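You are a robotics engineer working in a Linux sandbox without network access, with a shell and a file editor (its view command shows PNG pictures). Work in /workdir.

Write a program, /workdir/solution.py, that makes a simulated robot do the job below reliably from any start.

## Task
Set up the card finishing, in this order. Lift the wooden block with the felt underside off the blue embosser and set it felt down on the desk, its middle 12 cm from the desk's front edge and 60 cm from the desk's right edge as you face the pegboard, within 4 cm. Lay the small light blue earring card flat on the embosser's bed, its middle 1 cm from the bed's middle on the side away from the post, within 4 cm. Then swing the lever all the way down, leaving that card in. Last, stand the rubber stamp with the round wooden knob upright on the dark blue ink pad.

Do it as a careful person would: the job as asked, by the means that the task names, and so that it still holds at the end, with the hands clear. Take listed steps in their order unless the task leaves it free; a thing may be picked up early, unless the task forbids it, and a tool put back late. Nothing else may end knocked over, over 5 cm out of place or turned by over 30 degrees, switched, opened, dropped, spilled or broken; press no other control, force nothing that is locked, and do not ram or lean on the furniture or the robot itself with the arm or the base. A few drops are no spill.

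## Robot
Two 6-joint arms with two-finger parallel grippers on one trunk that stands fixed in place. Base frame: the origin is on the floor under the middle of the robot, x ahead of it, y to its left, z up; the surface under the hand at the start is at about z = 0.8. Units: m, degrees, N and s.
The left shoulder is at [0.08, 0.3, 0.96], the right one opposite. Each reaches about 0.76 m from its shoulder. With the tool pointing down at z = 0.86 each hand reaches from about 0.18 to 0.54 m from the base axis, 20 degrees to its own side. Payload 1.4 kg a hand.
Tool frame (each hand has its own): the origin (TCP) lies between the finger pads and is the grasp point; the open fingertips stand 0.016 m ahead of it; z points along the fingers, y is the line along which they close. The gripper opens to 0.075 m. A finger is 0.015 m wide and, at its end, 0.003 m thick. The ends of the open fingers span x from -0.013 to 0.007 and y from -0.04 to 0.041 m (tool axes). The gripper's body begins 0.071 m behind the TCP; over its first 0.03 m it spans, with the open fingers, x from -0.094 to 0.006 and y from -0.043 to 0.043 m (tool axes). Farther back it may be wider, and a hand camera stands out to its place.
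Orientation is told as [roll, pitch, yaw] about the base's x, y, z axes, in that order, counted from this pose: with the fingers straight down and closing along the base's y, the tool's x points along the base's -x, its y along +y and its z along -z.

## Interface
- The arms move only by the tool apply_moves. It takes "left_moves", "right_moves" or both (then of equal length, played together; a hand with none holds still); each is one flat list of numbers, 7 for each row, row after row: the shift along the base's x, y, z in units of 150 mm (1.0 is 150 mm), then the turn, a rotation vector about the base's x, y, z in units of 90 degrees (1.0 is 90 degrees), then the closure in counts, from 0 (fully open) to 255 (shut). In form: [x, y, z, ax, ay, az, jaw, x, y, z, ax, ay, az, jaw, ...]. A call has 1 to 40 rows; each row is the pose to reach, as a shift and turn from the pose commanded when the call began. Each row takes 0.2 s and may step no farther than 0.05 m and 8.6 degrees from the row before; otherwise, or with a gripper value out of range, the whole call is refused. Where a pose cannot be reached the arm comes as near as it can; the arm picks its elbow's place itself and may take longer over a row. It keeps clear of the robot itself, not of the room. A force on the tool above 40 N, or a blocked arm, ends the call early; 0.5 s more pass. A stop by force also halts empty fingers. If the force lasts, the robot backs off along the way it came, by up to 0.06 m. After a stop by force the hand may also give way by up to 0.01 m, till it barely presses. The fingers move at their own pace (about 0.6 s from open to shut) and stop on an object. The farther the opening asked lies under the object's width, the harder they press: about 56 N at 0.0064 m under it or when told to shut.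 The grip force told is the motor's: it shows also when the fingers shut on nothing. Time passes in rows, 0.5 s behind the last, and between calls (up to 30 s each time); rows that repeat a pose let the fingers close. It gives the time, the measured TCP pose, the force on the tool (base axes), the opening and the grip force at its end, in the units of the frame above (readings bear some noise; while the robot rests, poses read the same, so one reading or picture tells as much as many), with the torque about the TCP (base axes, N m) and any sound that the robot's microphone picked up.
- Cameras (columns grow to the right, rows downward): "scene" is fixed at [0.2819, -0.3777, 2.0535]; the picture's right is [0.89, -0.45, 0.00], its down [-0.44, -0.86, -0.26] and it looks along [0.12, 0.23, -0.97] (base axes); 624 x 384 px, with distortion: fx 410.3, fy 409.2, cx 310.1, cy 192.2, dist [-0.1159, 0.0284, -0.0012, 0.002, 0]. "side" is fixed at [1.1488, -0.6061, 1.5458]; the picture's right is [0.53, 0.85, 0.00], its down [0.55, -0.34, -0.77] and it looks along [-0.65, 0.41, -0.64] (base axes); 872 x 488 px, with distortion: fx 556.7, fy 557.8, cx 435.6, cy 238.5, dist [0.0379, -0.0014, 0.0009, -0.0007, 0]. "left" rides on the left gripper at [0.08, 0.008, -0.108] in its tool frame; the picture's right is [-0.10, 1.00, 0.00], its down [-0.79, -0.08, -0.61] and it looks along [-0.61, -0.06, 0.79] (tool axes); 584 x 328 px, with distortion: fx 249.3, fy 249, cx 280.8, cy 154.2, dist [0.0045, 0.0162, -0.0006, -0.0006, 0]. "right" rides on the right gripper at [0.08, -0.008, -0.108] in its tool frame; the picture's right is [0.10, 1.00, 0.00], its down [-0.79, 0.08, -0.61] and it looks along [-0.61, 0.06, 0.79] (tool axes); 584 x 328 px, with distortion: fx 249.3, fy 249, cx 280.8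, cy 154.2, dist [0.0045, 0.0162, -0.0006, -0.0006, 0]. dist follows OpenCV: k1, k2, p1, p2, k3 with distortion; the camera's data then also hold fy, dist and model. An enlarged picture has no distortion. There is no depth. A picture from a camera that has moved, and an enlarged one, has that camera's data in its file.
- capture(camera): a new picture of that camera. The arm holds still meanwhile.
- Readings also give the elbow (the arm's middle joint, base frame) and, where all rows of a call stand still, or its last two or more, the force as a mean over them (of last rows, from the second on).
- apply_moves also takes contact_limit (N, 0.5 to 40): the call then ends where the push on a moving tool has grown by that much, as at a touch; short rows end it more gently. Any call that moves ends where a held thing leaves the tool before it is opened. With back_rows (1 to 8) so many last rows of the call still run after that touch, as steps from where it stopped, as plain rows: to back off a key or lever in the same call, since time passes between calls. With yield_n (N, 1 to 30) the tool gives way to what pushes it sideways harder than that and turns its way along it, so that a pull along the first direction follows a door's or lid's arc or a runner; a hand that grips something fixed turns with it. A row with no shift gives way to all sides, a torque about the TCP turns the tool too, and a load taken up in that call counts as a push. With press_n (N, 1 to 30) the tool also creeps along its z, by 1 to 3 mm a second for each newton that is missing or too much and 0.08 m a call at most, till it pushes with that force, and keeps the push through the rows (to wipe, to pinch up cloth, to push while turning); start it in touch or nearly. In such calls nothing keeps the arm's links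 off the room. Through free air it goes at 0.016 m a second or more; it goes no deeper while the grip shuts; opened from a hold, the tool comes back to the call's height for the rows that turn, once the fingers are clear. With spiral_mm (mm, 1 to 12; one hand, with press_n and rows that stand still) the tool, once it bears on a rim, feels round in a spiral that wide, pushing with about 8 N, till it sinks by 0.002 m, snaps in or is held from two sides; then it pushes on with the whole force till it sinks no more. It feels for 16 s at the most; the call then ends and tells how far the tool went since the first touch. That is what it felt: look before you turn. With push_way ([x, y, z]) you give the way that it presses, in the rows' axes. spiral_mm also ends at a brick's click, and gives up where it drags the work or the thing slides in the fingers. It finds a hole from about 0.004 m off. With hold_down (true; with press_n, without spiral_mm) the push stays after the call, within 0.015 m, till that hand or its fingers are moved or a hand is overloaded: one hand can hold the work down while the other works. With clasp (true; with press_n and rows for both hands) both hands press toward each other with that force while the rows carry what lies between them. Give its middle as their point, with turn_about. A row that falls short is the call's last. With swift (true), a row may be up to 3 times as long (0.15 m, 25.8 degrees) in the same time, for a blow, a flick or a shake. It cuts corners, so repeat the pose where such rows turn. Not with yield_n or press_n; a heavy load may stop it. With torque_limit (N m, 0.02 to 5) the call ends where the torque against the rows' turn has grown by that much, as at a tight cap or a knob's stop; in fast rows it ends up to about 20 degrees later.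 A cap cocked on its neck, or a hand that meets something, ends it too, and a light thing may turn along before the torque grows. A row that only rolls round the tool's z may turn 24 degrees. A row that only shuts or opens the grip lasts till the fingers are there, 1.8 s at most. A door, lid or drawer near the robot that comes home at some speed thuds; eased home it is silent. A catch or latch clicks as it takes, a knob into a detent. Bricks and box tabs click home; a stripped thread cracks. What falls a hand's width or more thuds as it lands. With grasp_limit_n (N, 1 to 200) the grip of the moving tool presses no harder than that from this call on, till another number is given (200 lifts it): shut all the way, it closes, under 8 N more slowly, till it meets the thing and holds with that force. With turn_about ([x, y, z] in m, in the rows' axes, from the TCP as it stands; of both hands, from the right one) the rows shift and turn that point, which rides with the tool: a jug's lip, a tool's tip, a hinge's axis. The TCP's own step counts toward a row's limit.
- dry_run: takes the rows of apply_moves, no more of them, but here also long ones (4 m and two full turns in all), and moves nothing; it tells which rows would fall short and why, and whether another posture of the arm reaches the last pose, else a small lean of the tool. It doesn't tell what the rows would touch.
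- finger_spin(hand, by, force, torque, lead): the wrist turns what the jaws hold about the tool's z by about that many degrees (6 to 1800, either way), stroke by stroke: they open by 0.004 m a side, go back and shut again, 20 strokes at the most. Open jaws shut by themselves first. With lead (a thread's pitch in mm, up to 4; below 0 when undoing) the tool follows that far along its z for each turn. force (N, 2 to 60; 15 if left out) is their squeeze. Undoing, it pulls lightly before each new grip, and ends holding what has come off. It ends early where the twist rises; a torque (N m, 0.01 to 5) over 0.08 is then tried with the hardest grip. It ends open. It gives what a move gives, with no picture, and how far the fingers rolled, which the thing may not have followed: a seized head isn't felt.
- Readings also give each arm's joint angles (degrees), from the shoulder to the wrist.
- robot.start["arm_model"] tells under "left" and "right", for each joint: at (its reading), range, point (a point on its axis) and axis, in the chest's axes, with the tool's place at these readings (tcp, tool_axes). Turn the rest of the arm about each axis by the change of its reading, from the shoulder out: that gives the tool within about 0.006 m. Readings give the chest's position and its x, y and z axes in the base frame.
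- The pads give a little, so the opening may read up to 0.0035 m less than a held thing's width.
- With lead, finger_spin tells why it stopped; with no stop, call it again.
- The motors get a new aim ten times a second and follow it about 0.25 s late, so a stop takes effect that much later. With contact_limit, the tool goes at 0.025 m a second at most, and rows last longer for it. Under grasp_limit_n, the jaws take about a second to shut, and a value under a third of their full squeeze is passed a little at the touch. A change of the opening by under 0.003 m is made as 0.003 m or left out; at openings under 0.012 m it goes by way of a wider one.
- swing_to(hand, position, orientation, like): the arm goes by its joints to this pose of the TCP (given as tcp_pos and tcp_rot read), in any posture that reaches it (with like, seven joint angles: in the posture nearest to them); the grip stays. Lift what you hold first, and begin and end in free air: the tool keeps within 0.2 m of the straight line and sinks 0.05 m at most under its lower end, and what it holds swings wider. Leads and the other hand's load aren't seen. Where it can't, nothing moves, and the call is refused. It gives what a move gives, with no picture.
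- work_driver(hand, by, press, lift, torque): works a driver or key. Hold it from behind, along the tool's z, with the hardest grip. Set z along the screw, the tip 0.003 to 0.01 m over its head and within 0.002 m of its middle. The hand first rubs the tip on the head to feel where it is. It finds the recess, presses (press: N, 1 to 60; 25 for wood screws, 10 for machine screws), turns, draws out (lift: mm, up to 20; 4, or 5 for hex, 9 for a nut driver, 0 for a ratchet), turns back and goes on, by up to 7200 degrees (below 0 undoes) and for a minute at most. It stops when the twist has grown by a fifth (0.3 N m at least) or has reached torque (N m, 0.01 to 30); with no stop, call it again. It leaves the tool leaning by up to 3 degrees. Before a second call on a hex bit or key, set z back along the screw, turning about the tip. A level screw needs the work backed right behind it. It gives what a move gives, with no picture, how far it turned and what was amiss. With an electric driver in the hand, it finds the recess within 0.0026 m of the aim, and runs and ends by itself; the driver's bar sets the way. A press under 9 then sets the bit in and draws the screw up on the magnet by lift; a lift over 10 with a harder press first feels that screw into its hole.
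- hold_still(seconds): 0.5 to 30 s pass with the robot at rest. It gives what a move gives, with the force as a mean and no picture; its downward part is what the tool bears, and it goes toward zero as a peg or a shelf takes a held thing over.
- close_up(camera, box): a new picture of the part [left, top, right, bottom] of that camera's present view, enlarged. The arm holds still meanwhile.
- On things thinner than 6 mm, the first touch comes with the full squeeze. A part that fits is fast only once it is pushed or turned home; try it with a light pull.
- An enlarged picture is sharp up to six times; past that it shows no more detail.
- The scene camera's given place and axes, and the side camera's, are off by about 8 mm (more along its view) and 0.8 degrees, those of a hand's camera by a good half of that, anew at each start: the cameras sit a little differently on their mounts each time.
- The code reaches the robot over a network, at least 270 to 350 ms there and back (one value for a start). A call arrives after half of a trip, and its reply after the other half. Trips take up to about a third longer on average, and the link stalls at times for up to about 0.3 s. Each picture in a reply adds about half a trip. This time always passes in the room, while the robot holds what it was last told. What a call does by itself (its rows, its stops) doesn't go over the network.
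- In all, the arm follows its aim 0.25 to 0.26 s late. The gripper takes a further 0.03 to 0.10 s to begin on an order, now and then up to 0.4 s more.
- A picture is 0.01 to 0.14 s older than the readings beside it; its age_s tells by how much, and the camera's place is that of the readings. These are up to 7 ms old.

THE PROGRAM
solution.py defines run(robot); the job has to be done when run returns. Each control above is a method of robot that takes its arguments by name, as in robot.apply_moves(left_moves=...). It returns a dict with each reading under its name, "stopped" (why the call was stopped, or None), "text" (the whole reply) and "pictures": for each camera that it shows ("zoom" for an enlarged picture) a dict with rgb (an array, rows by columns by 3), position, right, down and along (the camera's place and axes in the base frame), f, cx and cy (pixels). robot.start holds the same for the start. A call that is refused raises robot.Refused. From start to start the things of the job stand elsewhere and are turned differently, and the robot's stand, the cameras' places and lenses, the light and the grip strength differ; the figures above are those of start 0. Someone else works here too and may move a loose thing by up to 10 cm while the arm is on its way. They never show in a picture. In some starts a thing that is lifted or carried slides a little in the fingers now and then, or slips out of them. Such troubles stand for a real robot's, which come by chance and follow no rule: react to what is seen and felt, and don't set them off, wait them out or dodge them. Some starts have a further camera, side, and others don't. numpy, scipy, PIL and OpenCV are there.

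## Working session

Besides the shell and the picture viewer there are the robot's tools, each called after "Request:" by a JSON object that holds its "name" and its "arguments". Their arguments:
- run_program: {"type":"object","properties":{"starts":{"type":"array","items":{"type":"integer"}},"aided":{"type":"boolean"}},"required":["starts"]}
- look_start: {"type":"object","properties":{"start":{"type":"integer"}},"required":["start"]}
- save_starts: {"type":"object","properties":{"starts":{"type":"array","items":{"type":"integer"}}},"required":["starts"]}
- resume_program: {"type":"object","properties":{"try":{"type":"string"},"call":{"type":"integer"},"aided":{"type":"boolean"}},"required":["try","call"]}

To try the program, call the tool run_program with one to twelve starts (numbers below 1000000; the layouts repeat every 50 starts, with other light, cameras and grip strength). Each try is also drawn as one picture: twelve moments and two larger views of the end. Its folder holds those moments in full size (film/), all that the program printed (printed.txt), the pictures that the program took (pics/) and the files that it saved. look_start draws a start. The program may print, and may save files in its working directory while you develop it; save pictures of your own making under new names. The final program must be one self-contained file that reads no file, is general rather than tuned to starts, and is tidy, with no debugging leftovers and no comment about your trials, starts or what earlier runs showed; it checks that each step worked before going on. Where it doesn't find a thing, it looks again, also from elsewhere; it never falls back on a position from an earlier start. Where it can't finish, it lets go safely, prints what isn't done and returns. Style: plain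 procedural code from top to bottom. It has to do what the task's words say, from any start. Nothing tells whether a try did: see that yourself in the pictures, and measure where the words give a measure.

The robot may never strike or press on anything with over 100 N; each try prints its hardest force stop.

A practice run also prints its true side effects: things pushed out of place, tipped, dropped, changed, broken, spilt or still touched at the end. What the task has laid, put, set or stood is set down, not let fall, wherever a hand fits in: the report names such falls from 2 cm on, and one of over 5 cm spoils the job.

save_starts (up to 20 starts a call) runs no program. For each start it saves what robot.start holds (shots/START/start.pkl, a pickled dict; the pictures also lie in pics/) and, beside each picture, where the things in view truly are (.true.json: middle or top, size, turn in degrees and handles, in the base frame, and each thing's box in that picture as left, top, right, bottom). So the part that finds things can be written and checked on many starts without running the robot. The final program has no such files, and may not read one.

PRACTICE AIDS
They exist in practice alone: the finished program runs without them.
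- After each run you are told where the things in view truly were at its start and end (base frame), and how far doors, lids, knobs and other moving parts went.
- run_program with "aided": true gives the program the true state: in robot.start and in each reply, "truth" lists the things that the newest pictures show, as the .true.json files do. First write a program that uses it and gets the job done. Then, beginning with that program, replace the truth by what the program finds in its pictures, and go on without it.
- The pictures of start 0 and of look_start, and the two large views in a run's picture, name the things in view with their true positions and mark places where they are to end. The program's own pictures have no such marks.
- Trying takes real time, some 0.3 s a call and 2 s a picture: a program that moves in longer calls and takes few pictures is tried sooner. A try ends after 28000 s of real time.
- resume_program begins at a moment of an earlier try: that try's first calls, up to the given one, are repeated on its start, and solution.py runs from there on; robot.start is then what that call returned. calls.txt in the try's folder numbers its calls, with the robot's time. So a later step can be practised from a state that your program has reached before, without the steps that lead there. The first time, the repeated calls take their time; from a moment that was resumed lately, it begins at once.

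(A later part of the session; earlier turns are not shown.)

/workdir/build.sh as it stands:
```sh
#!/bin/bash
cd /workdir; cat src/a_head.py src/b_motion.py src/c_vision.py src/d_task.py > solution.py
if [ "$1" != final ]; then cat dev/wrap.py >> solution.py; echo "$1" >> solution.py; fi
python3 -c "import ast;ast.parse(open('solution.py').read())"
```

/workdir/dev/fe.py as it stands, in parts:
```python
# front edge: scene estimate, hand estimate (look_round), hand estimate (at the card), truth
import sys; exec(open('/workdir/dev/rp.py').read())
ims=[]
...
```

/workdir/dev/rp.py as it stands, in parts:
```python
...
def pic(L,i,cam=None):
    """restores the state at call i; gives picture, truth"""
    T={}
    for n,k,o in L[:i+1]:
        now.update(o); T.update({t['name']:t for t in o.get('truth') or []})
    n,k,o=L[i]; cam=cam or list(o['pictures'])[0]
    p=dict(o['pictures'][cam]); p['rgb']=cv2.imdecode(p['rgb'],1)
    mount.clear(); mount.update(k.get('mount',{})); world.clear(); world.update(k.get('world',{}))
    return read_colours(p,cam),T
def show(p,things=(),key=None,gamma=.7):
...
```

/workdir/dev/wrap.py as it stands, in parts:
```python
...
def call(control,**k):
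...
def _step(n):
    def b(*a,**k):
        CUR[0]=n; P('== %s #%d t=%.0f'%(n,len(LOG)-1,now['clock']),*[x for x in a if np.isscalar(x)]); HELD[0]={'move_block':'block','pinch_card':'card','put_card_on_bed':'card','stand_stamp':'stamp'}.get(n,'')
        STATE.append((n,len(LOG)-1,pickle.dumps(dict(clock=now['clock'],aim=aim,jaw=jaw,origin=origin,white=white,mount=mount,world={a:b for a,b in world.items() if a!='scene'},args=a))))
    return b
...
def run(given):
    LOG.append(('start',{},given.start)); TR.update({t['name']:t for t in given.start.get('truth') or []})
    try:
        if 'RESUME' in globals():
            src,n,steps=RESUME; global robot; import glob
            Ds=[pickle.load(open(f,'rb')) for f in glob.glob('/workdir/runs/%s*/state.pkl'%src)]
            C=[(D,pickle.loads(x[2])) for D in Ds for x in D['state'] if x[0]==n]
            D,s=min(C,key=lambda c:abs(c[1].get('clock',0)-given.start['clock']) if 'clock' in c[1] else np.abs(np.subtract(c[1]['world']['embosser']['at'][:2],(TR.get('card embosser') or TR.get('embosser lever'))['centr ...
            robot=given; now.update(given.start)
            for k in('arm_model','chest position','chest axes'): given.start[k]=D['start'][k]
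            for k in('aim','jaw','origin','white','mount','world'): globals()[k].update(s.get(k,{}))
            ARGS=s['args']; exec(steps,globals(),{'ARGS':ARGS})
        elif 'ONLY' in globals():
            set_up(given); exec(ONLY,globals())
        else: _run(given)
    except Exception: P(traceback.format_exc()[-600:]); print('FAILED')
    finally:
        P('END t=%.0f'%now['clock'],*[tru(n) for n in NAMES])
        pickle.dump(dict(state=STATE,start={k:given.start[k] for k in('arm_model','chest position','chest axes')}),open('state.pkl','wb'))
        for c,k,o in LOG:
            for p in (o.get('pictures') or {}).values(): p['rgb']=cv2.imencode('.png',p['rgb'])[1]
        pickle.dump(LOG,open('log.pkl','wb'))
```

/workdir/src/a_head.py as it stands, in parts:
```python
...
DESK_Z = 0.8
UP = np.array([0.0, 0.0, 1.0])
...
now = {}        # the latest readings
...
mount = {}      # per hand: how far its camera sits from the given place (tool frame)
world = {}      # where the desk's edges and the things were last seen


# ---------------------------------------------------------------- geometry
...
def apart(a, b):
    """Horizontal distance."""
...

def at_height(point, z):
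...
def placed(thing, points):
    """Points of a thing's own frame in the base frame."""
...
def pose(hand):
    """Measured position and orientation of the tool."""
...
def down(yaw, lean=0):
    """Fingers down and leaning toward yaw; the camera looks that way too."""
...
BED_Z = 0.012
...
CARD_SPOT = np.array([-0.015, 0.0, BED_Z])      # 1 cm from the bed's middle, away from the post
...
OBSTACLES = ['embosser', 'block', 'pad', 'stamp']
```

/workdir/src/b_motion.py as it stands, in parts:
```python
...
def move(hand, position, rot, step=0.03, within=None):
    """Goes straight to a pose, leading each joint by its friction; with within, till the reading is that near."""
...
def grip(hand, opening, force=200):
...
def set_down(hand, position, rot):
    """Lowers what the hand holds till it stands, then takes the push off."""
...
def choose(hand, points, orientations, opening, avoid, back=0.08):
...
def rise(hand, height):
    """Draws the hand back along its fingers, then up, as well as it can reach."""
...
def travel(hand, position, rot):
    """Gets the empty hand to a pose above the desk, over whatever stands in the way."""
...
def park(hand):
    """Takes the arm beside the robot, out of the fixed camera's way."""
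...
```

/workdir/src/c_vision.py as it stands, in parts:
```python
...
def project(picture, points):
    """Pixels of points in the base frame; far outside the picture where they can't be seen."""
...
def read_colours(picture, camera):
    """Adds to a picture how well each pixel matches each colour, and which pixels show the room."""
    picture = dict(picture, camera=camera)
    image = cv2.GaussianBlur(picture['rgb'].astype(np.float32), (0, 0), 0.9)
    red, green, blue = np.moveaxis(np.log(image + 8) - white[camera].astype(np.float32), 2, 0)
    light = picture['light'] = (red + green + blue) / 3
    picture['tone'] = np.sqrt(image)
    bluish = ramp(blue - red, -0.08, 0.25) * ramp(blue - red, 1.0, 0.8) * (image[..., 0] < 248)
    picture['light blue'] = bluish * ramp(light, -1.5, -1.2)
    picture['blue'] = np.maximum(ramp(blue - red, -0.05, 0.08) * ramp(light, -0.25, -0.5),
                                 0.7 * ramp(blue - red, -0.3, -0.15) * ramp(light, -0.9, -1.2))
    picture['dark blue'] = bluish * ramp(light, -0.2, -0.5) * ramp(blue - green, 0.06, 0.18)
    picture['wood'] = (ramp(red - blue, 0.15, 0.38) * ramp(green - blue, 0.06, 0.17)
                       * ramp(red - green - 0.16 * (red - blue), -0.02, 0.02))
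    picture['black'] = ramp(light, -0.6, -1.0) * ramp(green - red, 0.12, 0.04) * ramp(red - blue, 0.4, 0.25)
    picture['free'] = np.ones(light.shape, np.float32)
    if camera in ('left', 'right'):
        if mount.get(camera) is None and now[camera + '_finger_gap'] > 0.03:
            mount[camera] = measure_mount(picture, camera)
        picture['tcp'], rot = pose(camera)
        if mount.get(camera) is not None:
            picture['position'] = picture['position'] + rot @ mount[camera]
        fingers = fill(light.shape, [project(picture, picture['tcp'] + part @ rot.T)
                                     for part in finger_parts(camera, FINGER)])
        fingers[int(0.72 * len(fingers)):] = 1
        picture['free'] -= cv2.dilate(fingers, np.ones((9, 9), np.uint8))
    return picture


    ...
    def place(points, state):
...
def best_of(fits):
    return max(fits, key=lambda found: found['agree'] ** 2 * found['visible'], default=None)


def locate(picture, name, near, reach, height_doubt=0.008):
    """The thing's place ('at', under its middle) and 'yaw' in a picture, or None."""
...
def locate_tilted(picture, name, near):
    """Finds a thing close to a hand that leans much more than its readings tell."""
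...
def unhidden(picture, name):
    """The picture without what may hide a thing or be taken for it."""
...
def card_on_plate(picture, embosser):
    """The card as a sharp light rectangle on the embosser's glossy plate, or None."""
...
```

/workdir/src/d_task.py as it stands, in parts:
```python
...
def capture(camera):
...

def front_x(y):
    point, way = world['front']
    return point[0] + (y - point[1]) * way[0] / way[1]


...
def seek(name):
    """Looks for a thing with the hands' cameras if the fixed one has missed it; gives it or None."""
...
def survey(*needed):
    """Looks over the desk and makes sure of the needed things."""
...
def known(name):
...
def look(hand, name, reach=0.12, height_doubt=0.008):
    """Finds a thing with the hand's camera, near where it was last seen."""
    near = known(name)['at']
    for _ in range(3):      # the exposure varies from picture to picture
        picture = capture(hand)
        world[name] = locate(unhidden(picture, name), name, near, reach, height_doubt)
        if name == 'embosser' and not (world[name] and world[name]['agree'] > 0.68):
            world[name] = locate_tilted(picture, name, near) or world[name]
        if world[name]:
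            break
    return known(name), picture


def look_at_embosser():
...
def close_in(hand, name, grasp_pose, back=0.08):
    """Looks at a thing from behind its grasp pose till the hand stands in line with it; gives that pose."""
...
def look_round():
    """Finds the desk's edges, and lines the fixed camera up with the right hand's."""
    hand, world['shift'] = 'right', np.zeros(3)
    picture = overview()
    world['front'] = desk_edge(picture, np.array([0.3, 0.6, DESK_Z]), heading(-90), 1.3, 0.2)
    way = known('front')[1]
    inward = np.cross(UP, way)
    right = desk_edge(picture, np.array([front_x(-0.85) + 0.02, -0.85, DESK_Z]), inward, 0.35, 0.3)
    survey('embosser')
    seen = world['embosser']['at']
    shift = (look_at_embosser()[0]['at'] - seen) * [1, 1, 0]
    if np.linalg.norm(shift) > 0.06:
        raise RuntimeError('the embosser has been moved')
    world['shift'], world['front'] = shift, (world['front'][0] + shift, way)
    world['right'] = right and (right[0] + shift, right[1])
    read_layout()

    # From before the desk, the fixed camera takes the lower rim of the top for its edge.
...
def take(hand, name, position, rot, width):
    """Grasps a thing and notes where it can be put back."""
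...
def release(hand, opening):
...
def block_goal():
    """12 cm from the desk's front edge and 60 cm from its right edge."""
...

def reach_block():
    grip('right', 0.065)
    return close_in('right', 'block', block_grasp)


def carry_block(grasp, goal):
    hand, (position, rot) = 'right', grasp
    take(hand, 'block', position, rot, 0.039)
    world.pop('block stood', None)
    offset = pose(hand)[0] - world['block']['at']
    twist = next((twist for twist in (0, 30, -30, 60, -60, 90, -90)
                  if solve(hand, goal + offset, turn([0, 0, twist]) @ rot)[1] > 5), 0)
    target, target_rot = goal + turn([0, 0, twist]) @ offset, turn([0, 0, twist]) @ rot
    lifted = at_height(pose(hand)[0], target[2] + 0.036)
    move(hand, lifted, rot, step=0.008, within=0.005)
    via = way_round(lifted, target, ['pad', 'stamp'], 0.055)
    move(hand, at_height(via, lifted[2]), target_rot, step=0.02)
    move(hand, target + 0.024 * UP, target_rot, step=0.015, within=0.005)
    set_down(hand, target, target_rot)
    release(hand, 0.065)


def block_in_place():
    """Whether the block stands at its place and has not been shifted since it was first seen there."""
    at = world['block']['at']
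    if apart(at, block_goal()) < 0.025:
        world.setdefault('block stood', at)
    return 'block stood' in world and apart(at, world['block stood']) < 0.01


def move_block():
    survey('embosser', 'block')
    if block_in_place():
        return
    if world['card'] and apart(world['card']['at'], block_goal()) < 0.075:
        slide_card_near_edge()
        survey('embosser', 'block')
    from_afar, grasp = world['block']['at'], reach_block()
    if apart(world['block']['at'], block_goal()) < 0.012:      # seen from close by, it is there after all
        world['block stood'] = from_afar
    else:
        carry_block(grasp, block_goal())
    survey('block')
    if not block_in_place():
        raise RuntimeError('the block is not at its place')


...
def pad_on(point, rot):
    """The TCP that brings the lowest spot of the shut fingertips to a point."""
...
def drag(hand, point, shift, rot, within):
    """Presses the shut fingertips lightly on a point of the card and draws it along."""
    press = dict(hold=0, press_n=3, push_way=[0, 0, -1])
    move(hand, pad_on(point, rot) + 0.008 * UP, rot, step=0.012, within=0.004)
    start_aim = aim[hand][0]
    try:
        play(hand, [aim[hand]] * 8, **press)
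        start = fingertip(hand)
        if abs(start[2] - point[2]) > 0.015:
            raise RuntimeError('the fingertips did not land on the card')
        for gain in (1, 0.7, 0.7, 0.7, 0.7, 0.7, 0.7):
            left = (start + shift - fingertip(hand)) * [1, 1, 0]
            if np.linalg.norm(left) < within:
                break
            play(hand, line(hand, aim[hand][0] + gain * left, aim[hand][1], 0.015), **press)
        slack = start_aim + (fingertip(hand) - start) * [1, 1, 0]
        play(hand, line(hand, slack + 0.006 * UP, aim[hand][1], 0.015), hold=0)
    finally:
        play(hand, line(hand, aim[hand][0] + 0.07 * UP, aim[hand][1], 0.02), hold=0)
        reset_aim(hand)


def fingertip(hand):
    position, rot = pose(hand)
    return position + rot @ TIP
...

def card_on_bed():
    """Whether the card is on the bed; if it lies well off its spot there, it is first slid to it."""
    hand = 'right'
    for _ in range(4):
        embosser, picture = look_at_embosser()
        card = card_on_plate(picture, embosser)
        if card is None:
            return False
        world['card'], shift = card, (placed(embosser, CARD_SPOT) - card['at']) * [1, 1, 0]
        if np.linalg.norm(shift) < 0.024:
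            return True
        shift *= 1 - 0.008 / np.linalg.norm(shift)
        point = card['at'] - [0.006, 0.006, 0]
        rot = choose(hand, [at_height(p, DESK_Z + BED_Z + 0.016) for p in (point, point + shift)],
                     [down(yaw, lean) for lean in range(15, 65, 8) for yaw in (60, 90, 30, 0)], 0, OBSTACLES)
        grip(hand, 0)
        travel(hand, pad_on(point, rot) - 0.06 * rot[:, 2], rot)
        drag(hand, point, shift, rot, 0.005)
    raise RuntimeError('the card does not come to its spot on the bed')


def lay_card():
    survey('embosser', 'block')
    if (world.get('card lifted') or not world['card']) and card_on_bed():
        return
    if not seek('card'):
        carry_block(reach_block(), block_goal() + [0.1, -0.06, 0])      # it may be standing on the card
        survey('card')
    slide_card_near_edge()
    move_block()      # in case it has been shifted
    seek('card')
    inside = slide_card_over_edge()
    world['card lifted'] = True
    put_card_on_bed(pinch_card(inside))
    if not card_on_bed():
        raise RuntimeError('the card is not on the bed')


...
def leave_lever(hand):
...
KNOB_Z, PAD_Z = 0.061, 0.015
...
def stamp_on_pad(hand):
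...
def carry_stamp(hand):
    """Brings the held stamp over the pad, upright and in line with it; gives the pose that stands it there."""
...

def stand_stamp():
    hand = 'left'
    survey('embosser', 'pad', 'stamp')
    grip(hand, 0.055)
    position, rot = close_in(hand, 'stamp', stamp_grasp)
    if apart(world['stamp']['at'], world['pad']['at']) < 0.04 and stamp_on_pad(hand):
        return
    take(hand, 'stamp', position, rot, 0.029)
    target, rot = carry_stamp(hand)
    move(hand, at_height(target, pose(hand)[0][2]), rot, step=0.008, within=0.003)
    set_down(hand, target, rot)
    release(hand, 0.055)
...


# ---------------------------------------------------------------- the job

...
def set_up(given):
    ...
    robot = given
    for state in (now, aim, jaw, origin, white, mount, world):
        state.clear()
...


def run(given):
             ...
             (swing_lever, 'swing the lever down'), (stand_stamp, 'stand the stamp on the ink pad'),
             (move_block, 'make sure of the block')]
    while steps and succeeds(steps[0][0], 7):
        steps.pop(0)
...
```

```bash
cd /workdir && python3 - <<'E'
def rep(a,b):
    global s
    assert s.count(a)==1,(s.count(a),a); s=s.replace(a,b)
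p='src/a_head.py'; s=open(p).read()
rep('''world = {}      # where the desk's edges and the things were last seen
''','''world = {}      # where the desk's edges and the things were last seen
stood = {}      # per thing that has been put in its place: where the fixed camera showed it then
''')
open(p,'w').write(s)
p='src/c_vision.py'; s=open(p).read()
rep('''        if mount.get(camera) is None and now[camera + '_finger_gap'] > 0.03:
''','''        if mount.get(camera) is None and now[camera + '_finger_gap'] > 0.03 and 'dist' in picture:
''')
rep('''        fingers[int(0.72 * len(fingers)):] = 1
''','''        fingers[int(picture['cy'] + 0.33 * picture['f']):] = 1      # the gripper's body
''')
open(p,'w').write(s)
p='src/d_task.py'; s=open(p).read()
rep('''def front_x(y):''','''def enlarged(picture, point):
    """A new picture of the part round a point. It is exposed for that part, so less of it is washed out."""
    half = np.array([110, 62])
    middle = np.clip(project(picture, point), half, np.array(picture['rgb'].shape[1::-1]) - half)
    reply = call('close_up', camera=picture['camera'], box=[int(v) for v in (*(middle - half), *(middle + half))])
    return read_colours(reply['pictures']['zoom'], picture['camera'])


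def front_x(y):''')
rep('''    """Finds a thing with the hand's camera, near where it was last seen."""
    near = known(name)['at']
    for _ in range(3):      # the exposure varies from picture to picture
        picture = capture(hand)
        world[name] = locate(unhidden(picture, name), name, near, reach, height_doubt)
        if name == 'embosser' and not (world[name] and world[name]['agree'] > 0.68):
            world[name] = locate_tilted(picture, name, near) or world[name]
        if world[name]:
            break
    return known(name), picture
''','''    """Finds a thing with the hand's camera, near where it was last seen; gives it and the picture."""
    near, picture, sightings = known(name)['at'], None, []
    for attempt in range(4):      # the exposure varies from picture to picture, and the card is pale
        picture = enlarged(picture, near) if name == 'card' and attempt % 2 else capture(hand)
        found = locate(unhidden(picture, name), name, near, reach, height_doubt)
        if name == 'embosser' and not (found and found['agree'] > 0.68):
            found = locate_tilted(picture, name, near) or found
        if found:
            sightings.append(dict(found, picture=picture))
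            if name != 'card' or found['agree'] > 0.9:
                break
    world[name] = best_of(sightings)
    return known(name), world[name].pop('picture')


def unmoved(name):
    """Whether the fixed camera shows a thing where it stood after it was put in its place."""
    return name in stood and apart(world[name]['at'], stood[name]) < 0.01
''')
rep('''    world.pop('block stood', None)
''','''    stood.pop('block', None)
''')
rep('''    """Whether the block stands at its place and has not been shifted since it was first seen there."""
    at = world['block']['at']
    if apart(at, block_goal()) < 0.025:
        world.setdefault('block stood', at)
    return 'block stood' in world and apart(at, world['block stood']) < 0.01
''','''    if apart(world['block']['at'], block_goal()) < 0.025:
        stood.setdefault('block', world['block']['at'])
    return unmoved('block')
''')
rep("        world['block stood'] = from_afar","        stood['block'] = from_afar")
a=s.index('def card_on_bed():'); b=s.index('def lay_card():')
s=s[:a]+'''def see_card_on_bed():
    """Gives the card if it lies on the bed, and notes whether it is in, at its spot."""
    embosser, picture = look_at_embosser()
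    card = card_on_plate(picture, embosser)
    world['card in'] = card and apart(card['at'], placed(embosser, CARD_SPOT)) < 0.024
    return card


def card_on_bed():
    """Whether the card is on the bed; if it lies well off its spot there, it is first slid to it."""
    hand = 'right'
    for _ in range(4):
        card = see_card_on_bed()
        if not card or world['card in']:
            return bool(card)
        shift = (placed(world['embosser'], CARD_SPOT) - card['at']) * [1, 1, 0]
        shift *= 1 - 0.008 / np.linalg.norm(shift)
        point = card['at'] - [0.006, 0.006, 0]
        rot = choose(hand, [at_height(p, DESK_Z + BED_Z + 0.016) for p in (point, point + shift)],
                     [down(yaw, lean) for lean in range(15, 65, 8) for yaw in (60, 90, 30, 0)], 0, OBSTACLES)
        grip(hand, 0)
        travel(hand, pad_on(point, rot) - 0.06 * rot[:, 2], rot)
        drag(hand, point, shift, rot, 0.005)
    raise RuntimeError('the card does not come to its spot on the bed')


'''+s[b:]
rep('''    survey('embosser')
    hand = 'left' if''','''    if not world['card in']:
        lay_card()
    survey('embosser')
    hand = 'left' if''')
rep('''    finally:
        leave_lever(hand)
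''','''    finally:
        leave_lever(hand)
    park('left')
    see_card_on_bed()
    if not world['card in']:
        raise RuntimeError('the card has been shifted')
''')
a=s.index('def stand_stamp():'); b=s.index('# ---------------------------------------------------------------- the job')
s=s[:a]+'''def put_stamp_on_pad(hand, position, rot):
    take(hand, 'stamp', position, rot, 0.029)
    target, rot = carry_stamp(hand)
    move(hand, at_height(target, pose(hand)[0][2]), rot, step=0.008, within=0.003)
    set_down(hand, target, rot)
    release(hand, 0.055)
    rise(hand, pose(hand)[0][2] + 0.045)
    world['stamp'] = dict(at=world['pad']['at'] + PAD_Z * UP, yaw=world['pad']['yaw'])


def stand_stamp():
    hand = 'left'
    survey('embosser', 'stamp')
    if unmoved('stamp'):
        return
    seek('pad')
    grip(hand, 0.055)
    position, rot = close_in(hand, 'stamp', stamp_grasp)
    if not (apart(world['stamp']['at'], world['pad']['at']) < 0.04 and stamp_on_pad(hand)):
        put_stamp_on_pad(hand, position, rot)
        if not stamp_on_pad(hand):
            raise RuntimeError('the stamp does not stand on the pad')
    survey('stamp')
    stood['stamp'] = world['stamp']['at']


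'''+s[b:]
rep("(now, aim, jaw, origin, white, mount, world)","(now, aim, jaw, origin, white, mount, world, stood)")
rep('''             (move_block, 'make sure of the block')]
''','''             (lay_card, 'make sure of the card'), (move_block, 'make sure of the block'),
             (stand_stamp, 'make sure of the stamp')]
''')
open(p,'w').write(s)
p='dev/wrap.py'; s=open(p).read()
rep("origin=origin,","origin=origin,stood=stood,"); rep("('aim','jaw','origin',","('aim','jaw','origin','stood',")
open(p,'w').write(s)
p='dev/rp.py'; s=open(p).read()
rep("return read_colours(p,cam),T","return read_colours(p,k.get('camera',cam)),T")
open(p,'w').write(s)
E
./build.sh; sed -n '/^def lay_card/,/^# ---/p' src/d_task.py
```

```text
def lay_card():
    survey('embosser', 'block')
    if (world.get('card lifted') or not world['card']) and card_on_bed():
        return
    if not seek('card'):
        carry_block(reach_block(), block_goal() + [0.1, -0.06, 0])      # it may be standing on the card
        survey('card')
    slide_card_near_edge()
    move_block()      # in case it has been shifted
    seek('card')
    inside = slide_card_over_edge()
    world['card lifted'] = True
    put_card_on_bed(pinch_card(inside))
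    if not card_on_bed():
        raise RuntimeError('the card is not on the bed')


# ---------------------------------------------------------------- the lever
```

```bash
cd /workdir && grep -h "card on plate" runs/03[5-9]*/log.txt | sed 's/.*plate //; s/ card.*//' | awk '{print $NF}' | tr -d ')' | sort | tr '\n' ' '; python3 - <<'E'
def rep(a,b):
    global s
    assert s.count(a)==1,(s.count(a),a); s=s.replace(a,b)
p='src/d_task.py'; s=open(p).read()
rep('''def reach_block():
    grip('right', 0.065)
    return close_in('right', 'block', block_grasp)


def carry_block(grasp, goal):
    hand, (position, rot) = 'right', grasp
''','''def carry_block(position, rot):
    hand, goal = 'right', block_goal()
''')
rep('''    from_afar, grasp = world['block']['at'], reach_block()
''','''    from_afar = world['block']['at']
    grip('right', 0.065)
    position, rot = close_in('right', 'block', block_grasp)
''')
rep("carry_block(grasp, block_goal())","carry_block(position, rot)")
rep('''    if not seek('card'):
        carry_block(reach_block(), block_goal() + [0.1, -0.06, 0])      # it may be standing on the card
        survey('card')
''','''    seek('card')
''')
rep('''    embosser, picture = look_at_embosser()
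    card = card_on_plate(picture, embosser)
''','''    embosser, picture = look_at_embosser()
    card = card_on_plate(picture, embosser) or card_on_plate(enlarged(picture, embosser['at']), embosser)
''')
open(p,'w').write(s)
E
./build.sh
```

```text
0.9 0.91 0.91 0.93 0.94 0.95 0.95 0.96 0.96 0.96 0.96 0.96 0.96 0.97 0.97 0.97 0.97 0.97 0.97 0.97 0.97 0.98 0.98 0.98 0.98 0.98 0.98 0.98 0.98 0.98 0.99 0.99 0.99 0.99 0.99 None 
```

Request:
{"name": "run_program", "arguments": {"starts": [62,66], "aided": true}}

```text
start 62: the program ran to its end; ended at 503 s after 222 calls; force stops 0; side effects: none; picture: runs/044_start62/film.png
truly, at the start (base frame, m): felt wiping block middle [0.445, 0.005, 0.829], turned -90.0 degrees; desk front top [0.38, 0.0, 0.8], turned -90.0 degrees; earring card middle [0.457, -0.13, 0.8], turned -55.0 degrees; embosser bed top [0.46, 0.05, 0.812], turned -90.0 degrees; embosser lever middle [0.484, 0.05, 0.88], turned to -0.0 degrees (shut 0.0, open 45.0); rubber stamp middle [0.495, 0.223, 0.839], turned -9.0 degrees; ink pad middle [0.417, 0.31, 0.807], turned 106.0 degrees; red jar lid middle [0.565, 0.29, 0.867], turned -90.0 degrees; red bead jar middle [0.565, 0.29, 0.835], turned -90.0 degrees; blue jar lid middle [0.565, 0.365, 0.867], turned -90.0 degrees; blue bead jar middle [0.565, 0.365, 0.835], turned -90.0 degrees; white jar lid middle [0.565, 0.44, 0.867], turned -90.0 degrees; white bead jar middle [0.565, 0.44, 0.835], turned -90.0 degrees; index card middle [0.565, -0.47, 0.801], turned -90.0 degrees; card embosser middle [0.465, 0.05, 0.821], turned -90.0 degrees; resin pendant middle [0.68, 0.29, 0.803], turned 0.0 degrees
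truly, at the end (base frame, m): felt wiping block middle [0.367, -0.186, 0.817], turned -91.0 degrees; desk front top [0.38, 0.0, 0.8], turned -90.0 degrees; earring card middle [0.455, 0.056, 0.812], turned -33.0 degrees; embosser bed top [0.46, 0.05, 0.812], turned -90.0 degrees; embosser lever middle [0.484, 0.05, 0.88], turned to -0.0 degrees (shut 0.0, open 45.0); rubber stamp middle [0.419, 0.311, 0.854], turned -73.0 degrees; ink pad middle [0.417, 0.31, 0.807], turned 106.0 degrees; left top drawer middle [0.441, 0.596, 0.672], slid to 0.0 (shut 0.0, open 0.36)
truly, parts that move: embosser lever turns from 0 (shut) to 45 (open) degrees: -0 at the start, -0 to 43.8 on the way, -0 at the end; right top drawer slides from 0 (shut) to 360 (open) mm: 0 at the start, 0 to 0 on the way, 0 at the end; wide shallow drawer slides from 0 (shut) to 360 (open) mm: 0 at the start, 0 to 0 on the way, 0 at the end; counter plus key slides from 0 (shut) to 2 (open) mm: -0 at the start, -0 to -0 on the way, -0 at the end; tare key slides from 0 (shut) to 2 (open) mm: -0 at the start, -0 to -0 on the way, -0 at the end; counter zero key slides from 0 (shut) to 2 (open) mm: -0 at the start, -0 to -0 on the way, -0 at the end; right middle drawer slides from 0 (shut) to 360 (open) mm: 0 at the start, 0 to 0 on the way, 0 at the end; mirror light key slides from 0 (shut) to 2 (open) mm: -0 at the start, -0 to -0 on the way, -0 at the end
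lay_card: the desk's edge is not in sight
All done.

start 66: the program ran to its end; ended at 462 s after 192 calls; force stops 0; side effects: none; picture: runs/044_start66/film.png
truly, at the start (base frame, m): felt wiping block middle [0.445, -0.095, 0.829], turned -90.0 degrees; desk front top [0.38, -0.1, 0.8], turned -90.0 degrees; earring card middle [0.492, -0.292, 0.8], turned -86.0 degrees; embosser bed top [0.46, -0.05, 0.812], turned -90.0 degrees; embosser lever middle [0.484, -0.05, 0.88], turned to -0.0 degrees (shut 0.0, open 45.0); rubber stamp middle [0.479, 0.259, 0.839], turned 33.0 degrees; ink pad middle [0.353, 0.127, 0.807], turned -28.0 degrees; blue jar lid middle [0.565, 0.265, 0.867], turned -90.0 degrees; white jar lid middle [0.565, 0.34, 0.867], turned -90.0 degrees; blue bead jar middle [0.565, 0.265, 0.835], turned -90.0 degrees; white bead jar middle [0.565, 0.34, 0.835], turned -90.0 degrees; red jar lid middle [0.565, 0.19, 0.867], turned -90.0 degrees; red bead jar middle [0.565, 0.19, 0.835], turned -90.0 degrees; bangle middle [0.57, 0.43, 0.803], turned -90.0 degrees; card embosser middle [0.465, -0.05, 0.821], turned -90.0 degrees; bangle middle [0.57, 0.515, 0.803], turned -90.0 degrees
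truly, at the end (base frame, m): felt wiping block middle [0.345, -0.288, 0.817], turned -89.0 degrees; desk front top [0.38, -0.1, 0.8], turned -90.0 degrees; earring card middle [0.442, -0.048, 0.812], turned -52.0 degrees; embosser bed top [0.46, -0.05, 0.812], turned -90.0 degrees; embosser lever middle [0.484, -0.05, 0.88], turned to -0.0 degrees (shut 0.0, open 45.0); rubber stamp middle [0.354, 0.125, 0.854], turned -26.0 degrees; ink pad middle [0.353, 0.127, 0.807], turned -28.0 degrees
truly, parts that move: embosser lever turns from 0 (shut) to 45 (open) degrees: -0 at the start, -0 to 43.8 on the way, -0 at the end; tare key slides from 0 (shut) to 2 (open) mm: -0 at the start, -0 to -0 on the way, -0 at the end; counter plus key slides from 0 (shut) to 2 (open) mm: -0 at the start, -0 to -0 on the way, -0 at the end; wide shallow drawer slides from 0 (shut) to 360 (open) mm: 0 at the start, 0 to 0 on the way, 0 at the end; counter zero key slides from 0 (shut) to 2 (open) mm: -0 at the start, -0 to -0 on the way, -0 at the end; right top drawer slides from 0 (shut) to 360 (open) mm: 0 at the start, 0 to 0 on the way, 0 at the end; right middle drawer slides from 0 (shut) to 360 (open) mm: 0 at the start, 0 to 0 on the way, 0 at the end; mirror light key slides from 0 (shut) to 2 (open) mm: -0 at the start, -0 to -0 on the way, -0 at the end
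All done.
```

```bash
cd /workdir && python3 dev/acc.py 044; grep -E "right sees card|!!" runs/044_start62/log.txt | cut -c1-110; sed -n '/REACHED/,$p' runs/044_start66/log.txt | grep -v "scene sees" | cut -c1-150 | head -40
```

```text
044_start62   block [7 14]    goal est [6 16]    seen off [-3 12]   | card [5 6]     emb [0 0]    lev 43.8 | stamp [0 -2]    dyaw 1 z 854 t 501
044_start66   block [-15 12]  goal est [-7 15]   seen off [-14 7]   | card [-8 2]    emb [0 0]    lev 43.8 | stamp [2 -1]    dyaw 2 z 854 t 459
 #27 right sees card [457 -123 799] y35 tilt 1 -1 a1.00 v0.86 err [0 7 -1] yaw -0
 #36 right sees card [382 -334 794] y30 tilt 1 -1 a0.98 v0.83 err [2 -4 -6] yaw -1
 #46 right sees card [299 -559 795] y25 tilt -1 0 a1.00 v1.00 err [-3 -11 -5] yaw -0
 #49 right sees card [299 -557 797] y25 tilt -2 -1 a0.96 v0.88 err [-3 -9 -3] yaw 0
 #59 right sees card [292 -588 797] y24 tilt -1 0 a1.00 v1.00 err [-5 -12 -3] yaw -0
 #89 right sees card [295 -587 796] y24 tilt -1 0 a1.00 v0.78 err [-2 -11 -4] yaw -0
 #97 right sees card [295 -588 798] y24 tilt -0 0 a0.95 v0.62 err [-2 -12 -2] yaw -0
 #112 right sees card NONE
 #113 right sees card [250 -583 799] y22 tilt -2 1 a1.00 v1.00 err [-3 -8 -1] yaw -1
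!! #113 lay_card: the desk's edge is not in sight
 #124 right sees card NONE
 #125 right sees card [249 -586 802] y23 tilt -1 1 a1.00 v0.84 err [-4 -11 2] yaw -0
 #133 right sees card NONE
 #134 right sees card [252 -584 800] y22 tilt -2 -0 a1.00 v1.00 err [-1 -9 -0] yaw -1
 #138 right sees card [244 -581 797] y23 tilt -2 2 a1.00 v1.00 err [-9 -6 -3] yaw 0
 #140 right sees card [247 -584 795] y24 tilt -2 3 a0.86 v1.00 err [-6 -9 -5] yaw 1
 #141 right sees card [243 -583 797] y23 tilt -2 2 a1.00 v1.00 err [-10 -8 -3] yaw 0
!! #222 All done.
   REACHED None
 #155 travel right [383 -141 953] err [1 1 -3] q [ 26  16   0  92  59  84 -22]
 #156 grip 0.075 -> 0.075 0.0 
 #157 right sees embosser [461 -47 797] y2 tilt 1 1 a0.91 v0.95 err [-4 3 -3] yaw 2
 #157 card on plate ('[-8 3 0]', 40) card[442 -48 812] y-52 t0 embosser[465 -50 821] y-90 t0
== stand_stamp #157 t=376
 #159 travel right [112 -596 1000] err [1 1 -4] q [-80   7   0  92  71  90   0]
 #161 grip 0.055 -> 0.055 0.0 stamp[479 259 839] y33 t0
 #163 travel left [464 256 940] err [-2 2 3] q [ 5 30  0 74 66 93 18]
 #164 left sees stamp [474 257 803] y31 tilt 2 0 a0.98 v1.00 err [-5 -2 3] yaw -2
 #165 move [466 256 911] err [-1 1 -2] 0  
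 #166 left sees stamp [474 257 802] y30 tilt 2 0 a0.98 v1.00 err [-5 -2 2] yaw -3
 #167 move [474 257 863] err [-1 0 -2] 0 * 
 #168 grip 0.000 -> 0.0303 26.3 stamp[479 259 839] y33 t0
 #169 move [473 257 888] err [-1 -0 -3] 0  stamp[478 259 864] y33 t1
 #170 move [347 139 888] err [-0 -0 -1] 0 * stamp[350 135 865] y-26 t1
 #171 left sees stamp [350 138 826] y-28 tilt -0 -1 a0.93 v0.66 err [0 3 1] yaw -2
 #171 left sees pad [353 128 801] y-30 tilt 1 -1 a1.00 v0.83 err [-0 1 1] yaw -2
 #173 move [349 129 887] err [1 -1 2] 0 * stamp[353 124 867] y-26 t1
 #174 move [349 129 868] err [2 -1 8] 1  stamp[353 124 854] y-26 t1
 #176 grip 0.055 -> 0.0553 0.0 stamp[354 125 854] y-26 t0
 #178 left sees stamp [355 128 817] y-28 tilt 2 -0 a0.97 v1.00 err [1 3 2] yaw -2
 #178 left sees pad [355 130 802] y-30 tilt 1 -0 a0.92 v0.81 err [2 3 2] yaw -2
 #181 travel left [112 595 1000] err [0 -0 -4] q [-80   7   0  93  71  90  -1]
== lay_card #182 t=438
== card_on_bed #183 t=438
 #185 travel right [382 -136 948] err [-3 -3 1] q [ 27  15   0  94  58  84 -22]
 #186 grip 0.075 -> 0.075 0.0 
 #187 right sees embosser [461 -46 796] y2 tilt 1 1 a0.88 v0.95 err [-4 4 -4] yaw 2
 #187 card on plate ('[-8 2 0]', 40) card[442 -48 812] y-52 t0 embosser[465 -50 821] y-90 t0
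== move_block #187 t=449
 #189 travel right [112 -596 1000] err [2 1 -4] q [-80   7   0  93  71  90   0]
== stand_stamp #190 t=459
!! #192 All done.
END t=459 card[442 -48 812] y-52 t0 block[345 -288 817] y-89 t0 pad[353 127 807] y-28 t0 stamp[354 125 854] y-26 t0 embosser[465 -50 821] y-90 t0
```

```bash
cd /workdir && python3 - <<'E'
def rep(a,b):
    global s
    assert s.count(a)==1,(s.count(a),a); s=s.replace(a,b)
p='src/d_task.py'; s=open(p).read()
a=s.index("    near, picture, sightings = known"); b=s.index("def unmoved")
s=s[:a]+'''    near = known(name)['at']
    for _ in range(3):      # the exposure varies from picture to picture
        picture = capture(hand)
        found = locate(unhidden(picture, name), name, near, reach, height_doubt)
        if name == 'embosser' and not (found and found['agree'] > 0.68):
            found = locate_tilted(picture, name, near) or found
        if name == 'card' and not (found and found['agree'] > 0.9):
            found = best_of([found, locate(unhidden(enlarged(picture, near), name), name, near, reach, height_doubt)])
        if found:
            break
    world[name] = found
    return known(name), picture


'''+s[b:]
open(p,'w').write(s)
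p='src/c_vision.py'; s=open(p).read()
rep("return max(fits, key=","return max(filter(None, fits), key=")
open(p,'w').write(s)
E
cat > dev/off.txt <<'E'
_put=put_card_on_bed
def put_card_on_bed(held):
    global CARD_SPOT
    keep=CARD_SPOT; y=round(given_card[1],3)
    CARD_SPOT=keep+OFF[y]
    try: _put(held)
    finally: CARD_SPOT=keep
_su=set_up
def set_up(g):
    global given_card
    _su(g); given_card=TR['earring card']['centre']
OFF={-0.075:[0,.042,0],-0.2:[-.035,0,0],-0.202:[0,-.042,0],-0.076:[.03,-.035,0],-0.292:[-.035,.035,0],-0.07:[-.03,-.04,0]}
E
./build.sh "$(cat dev/off.txt)"
```

```text
(no output)
```

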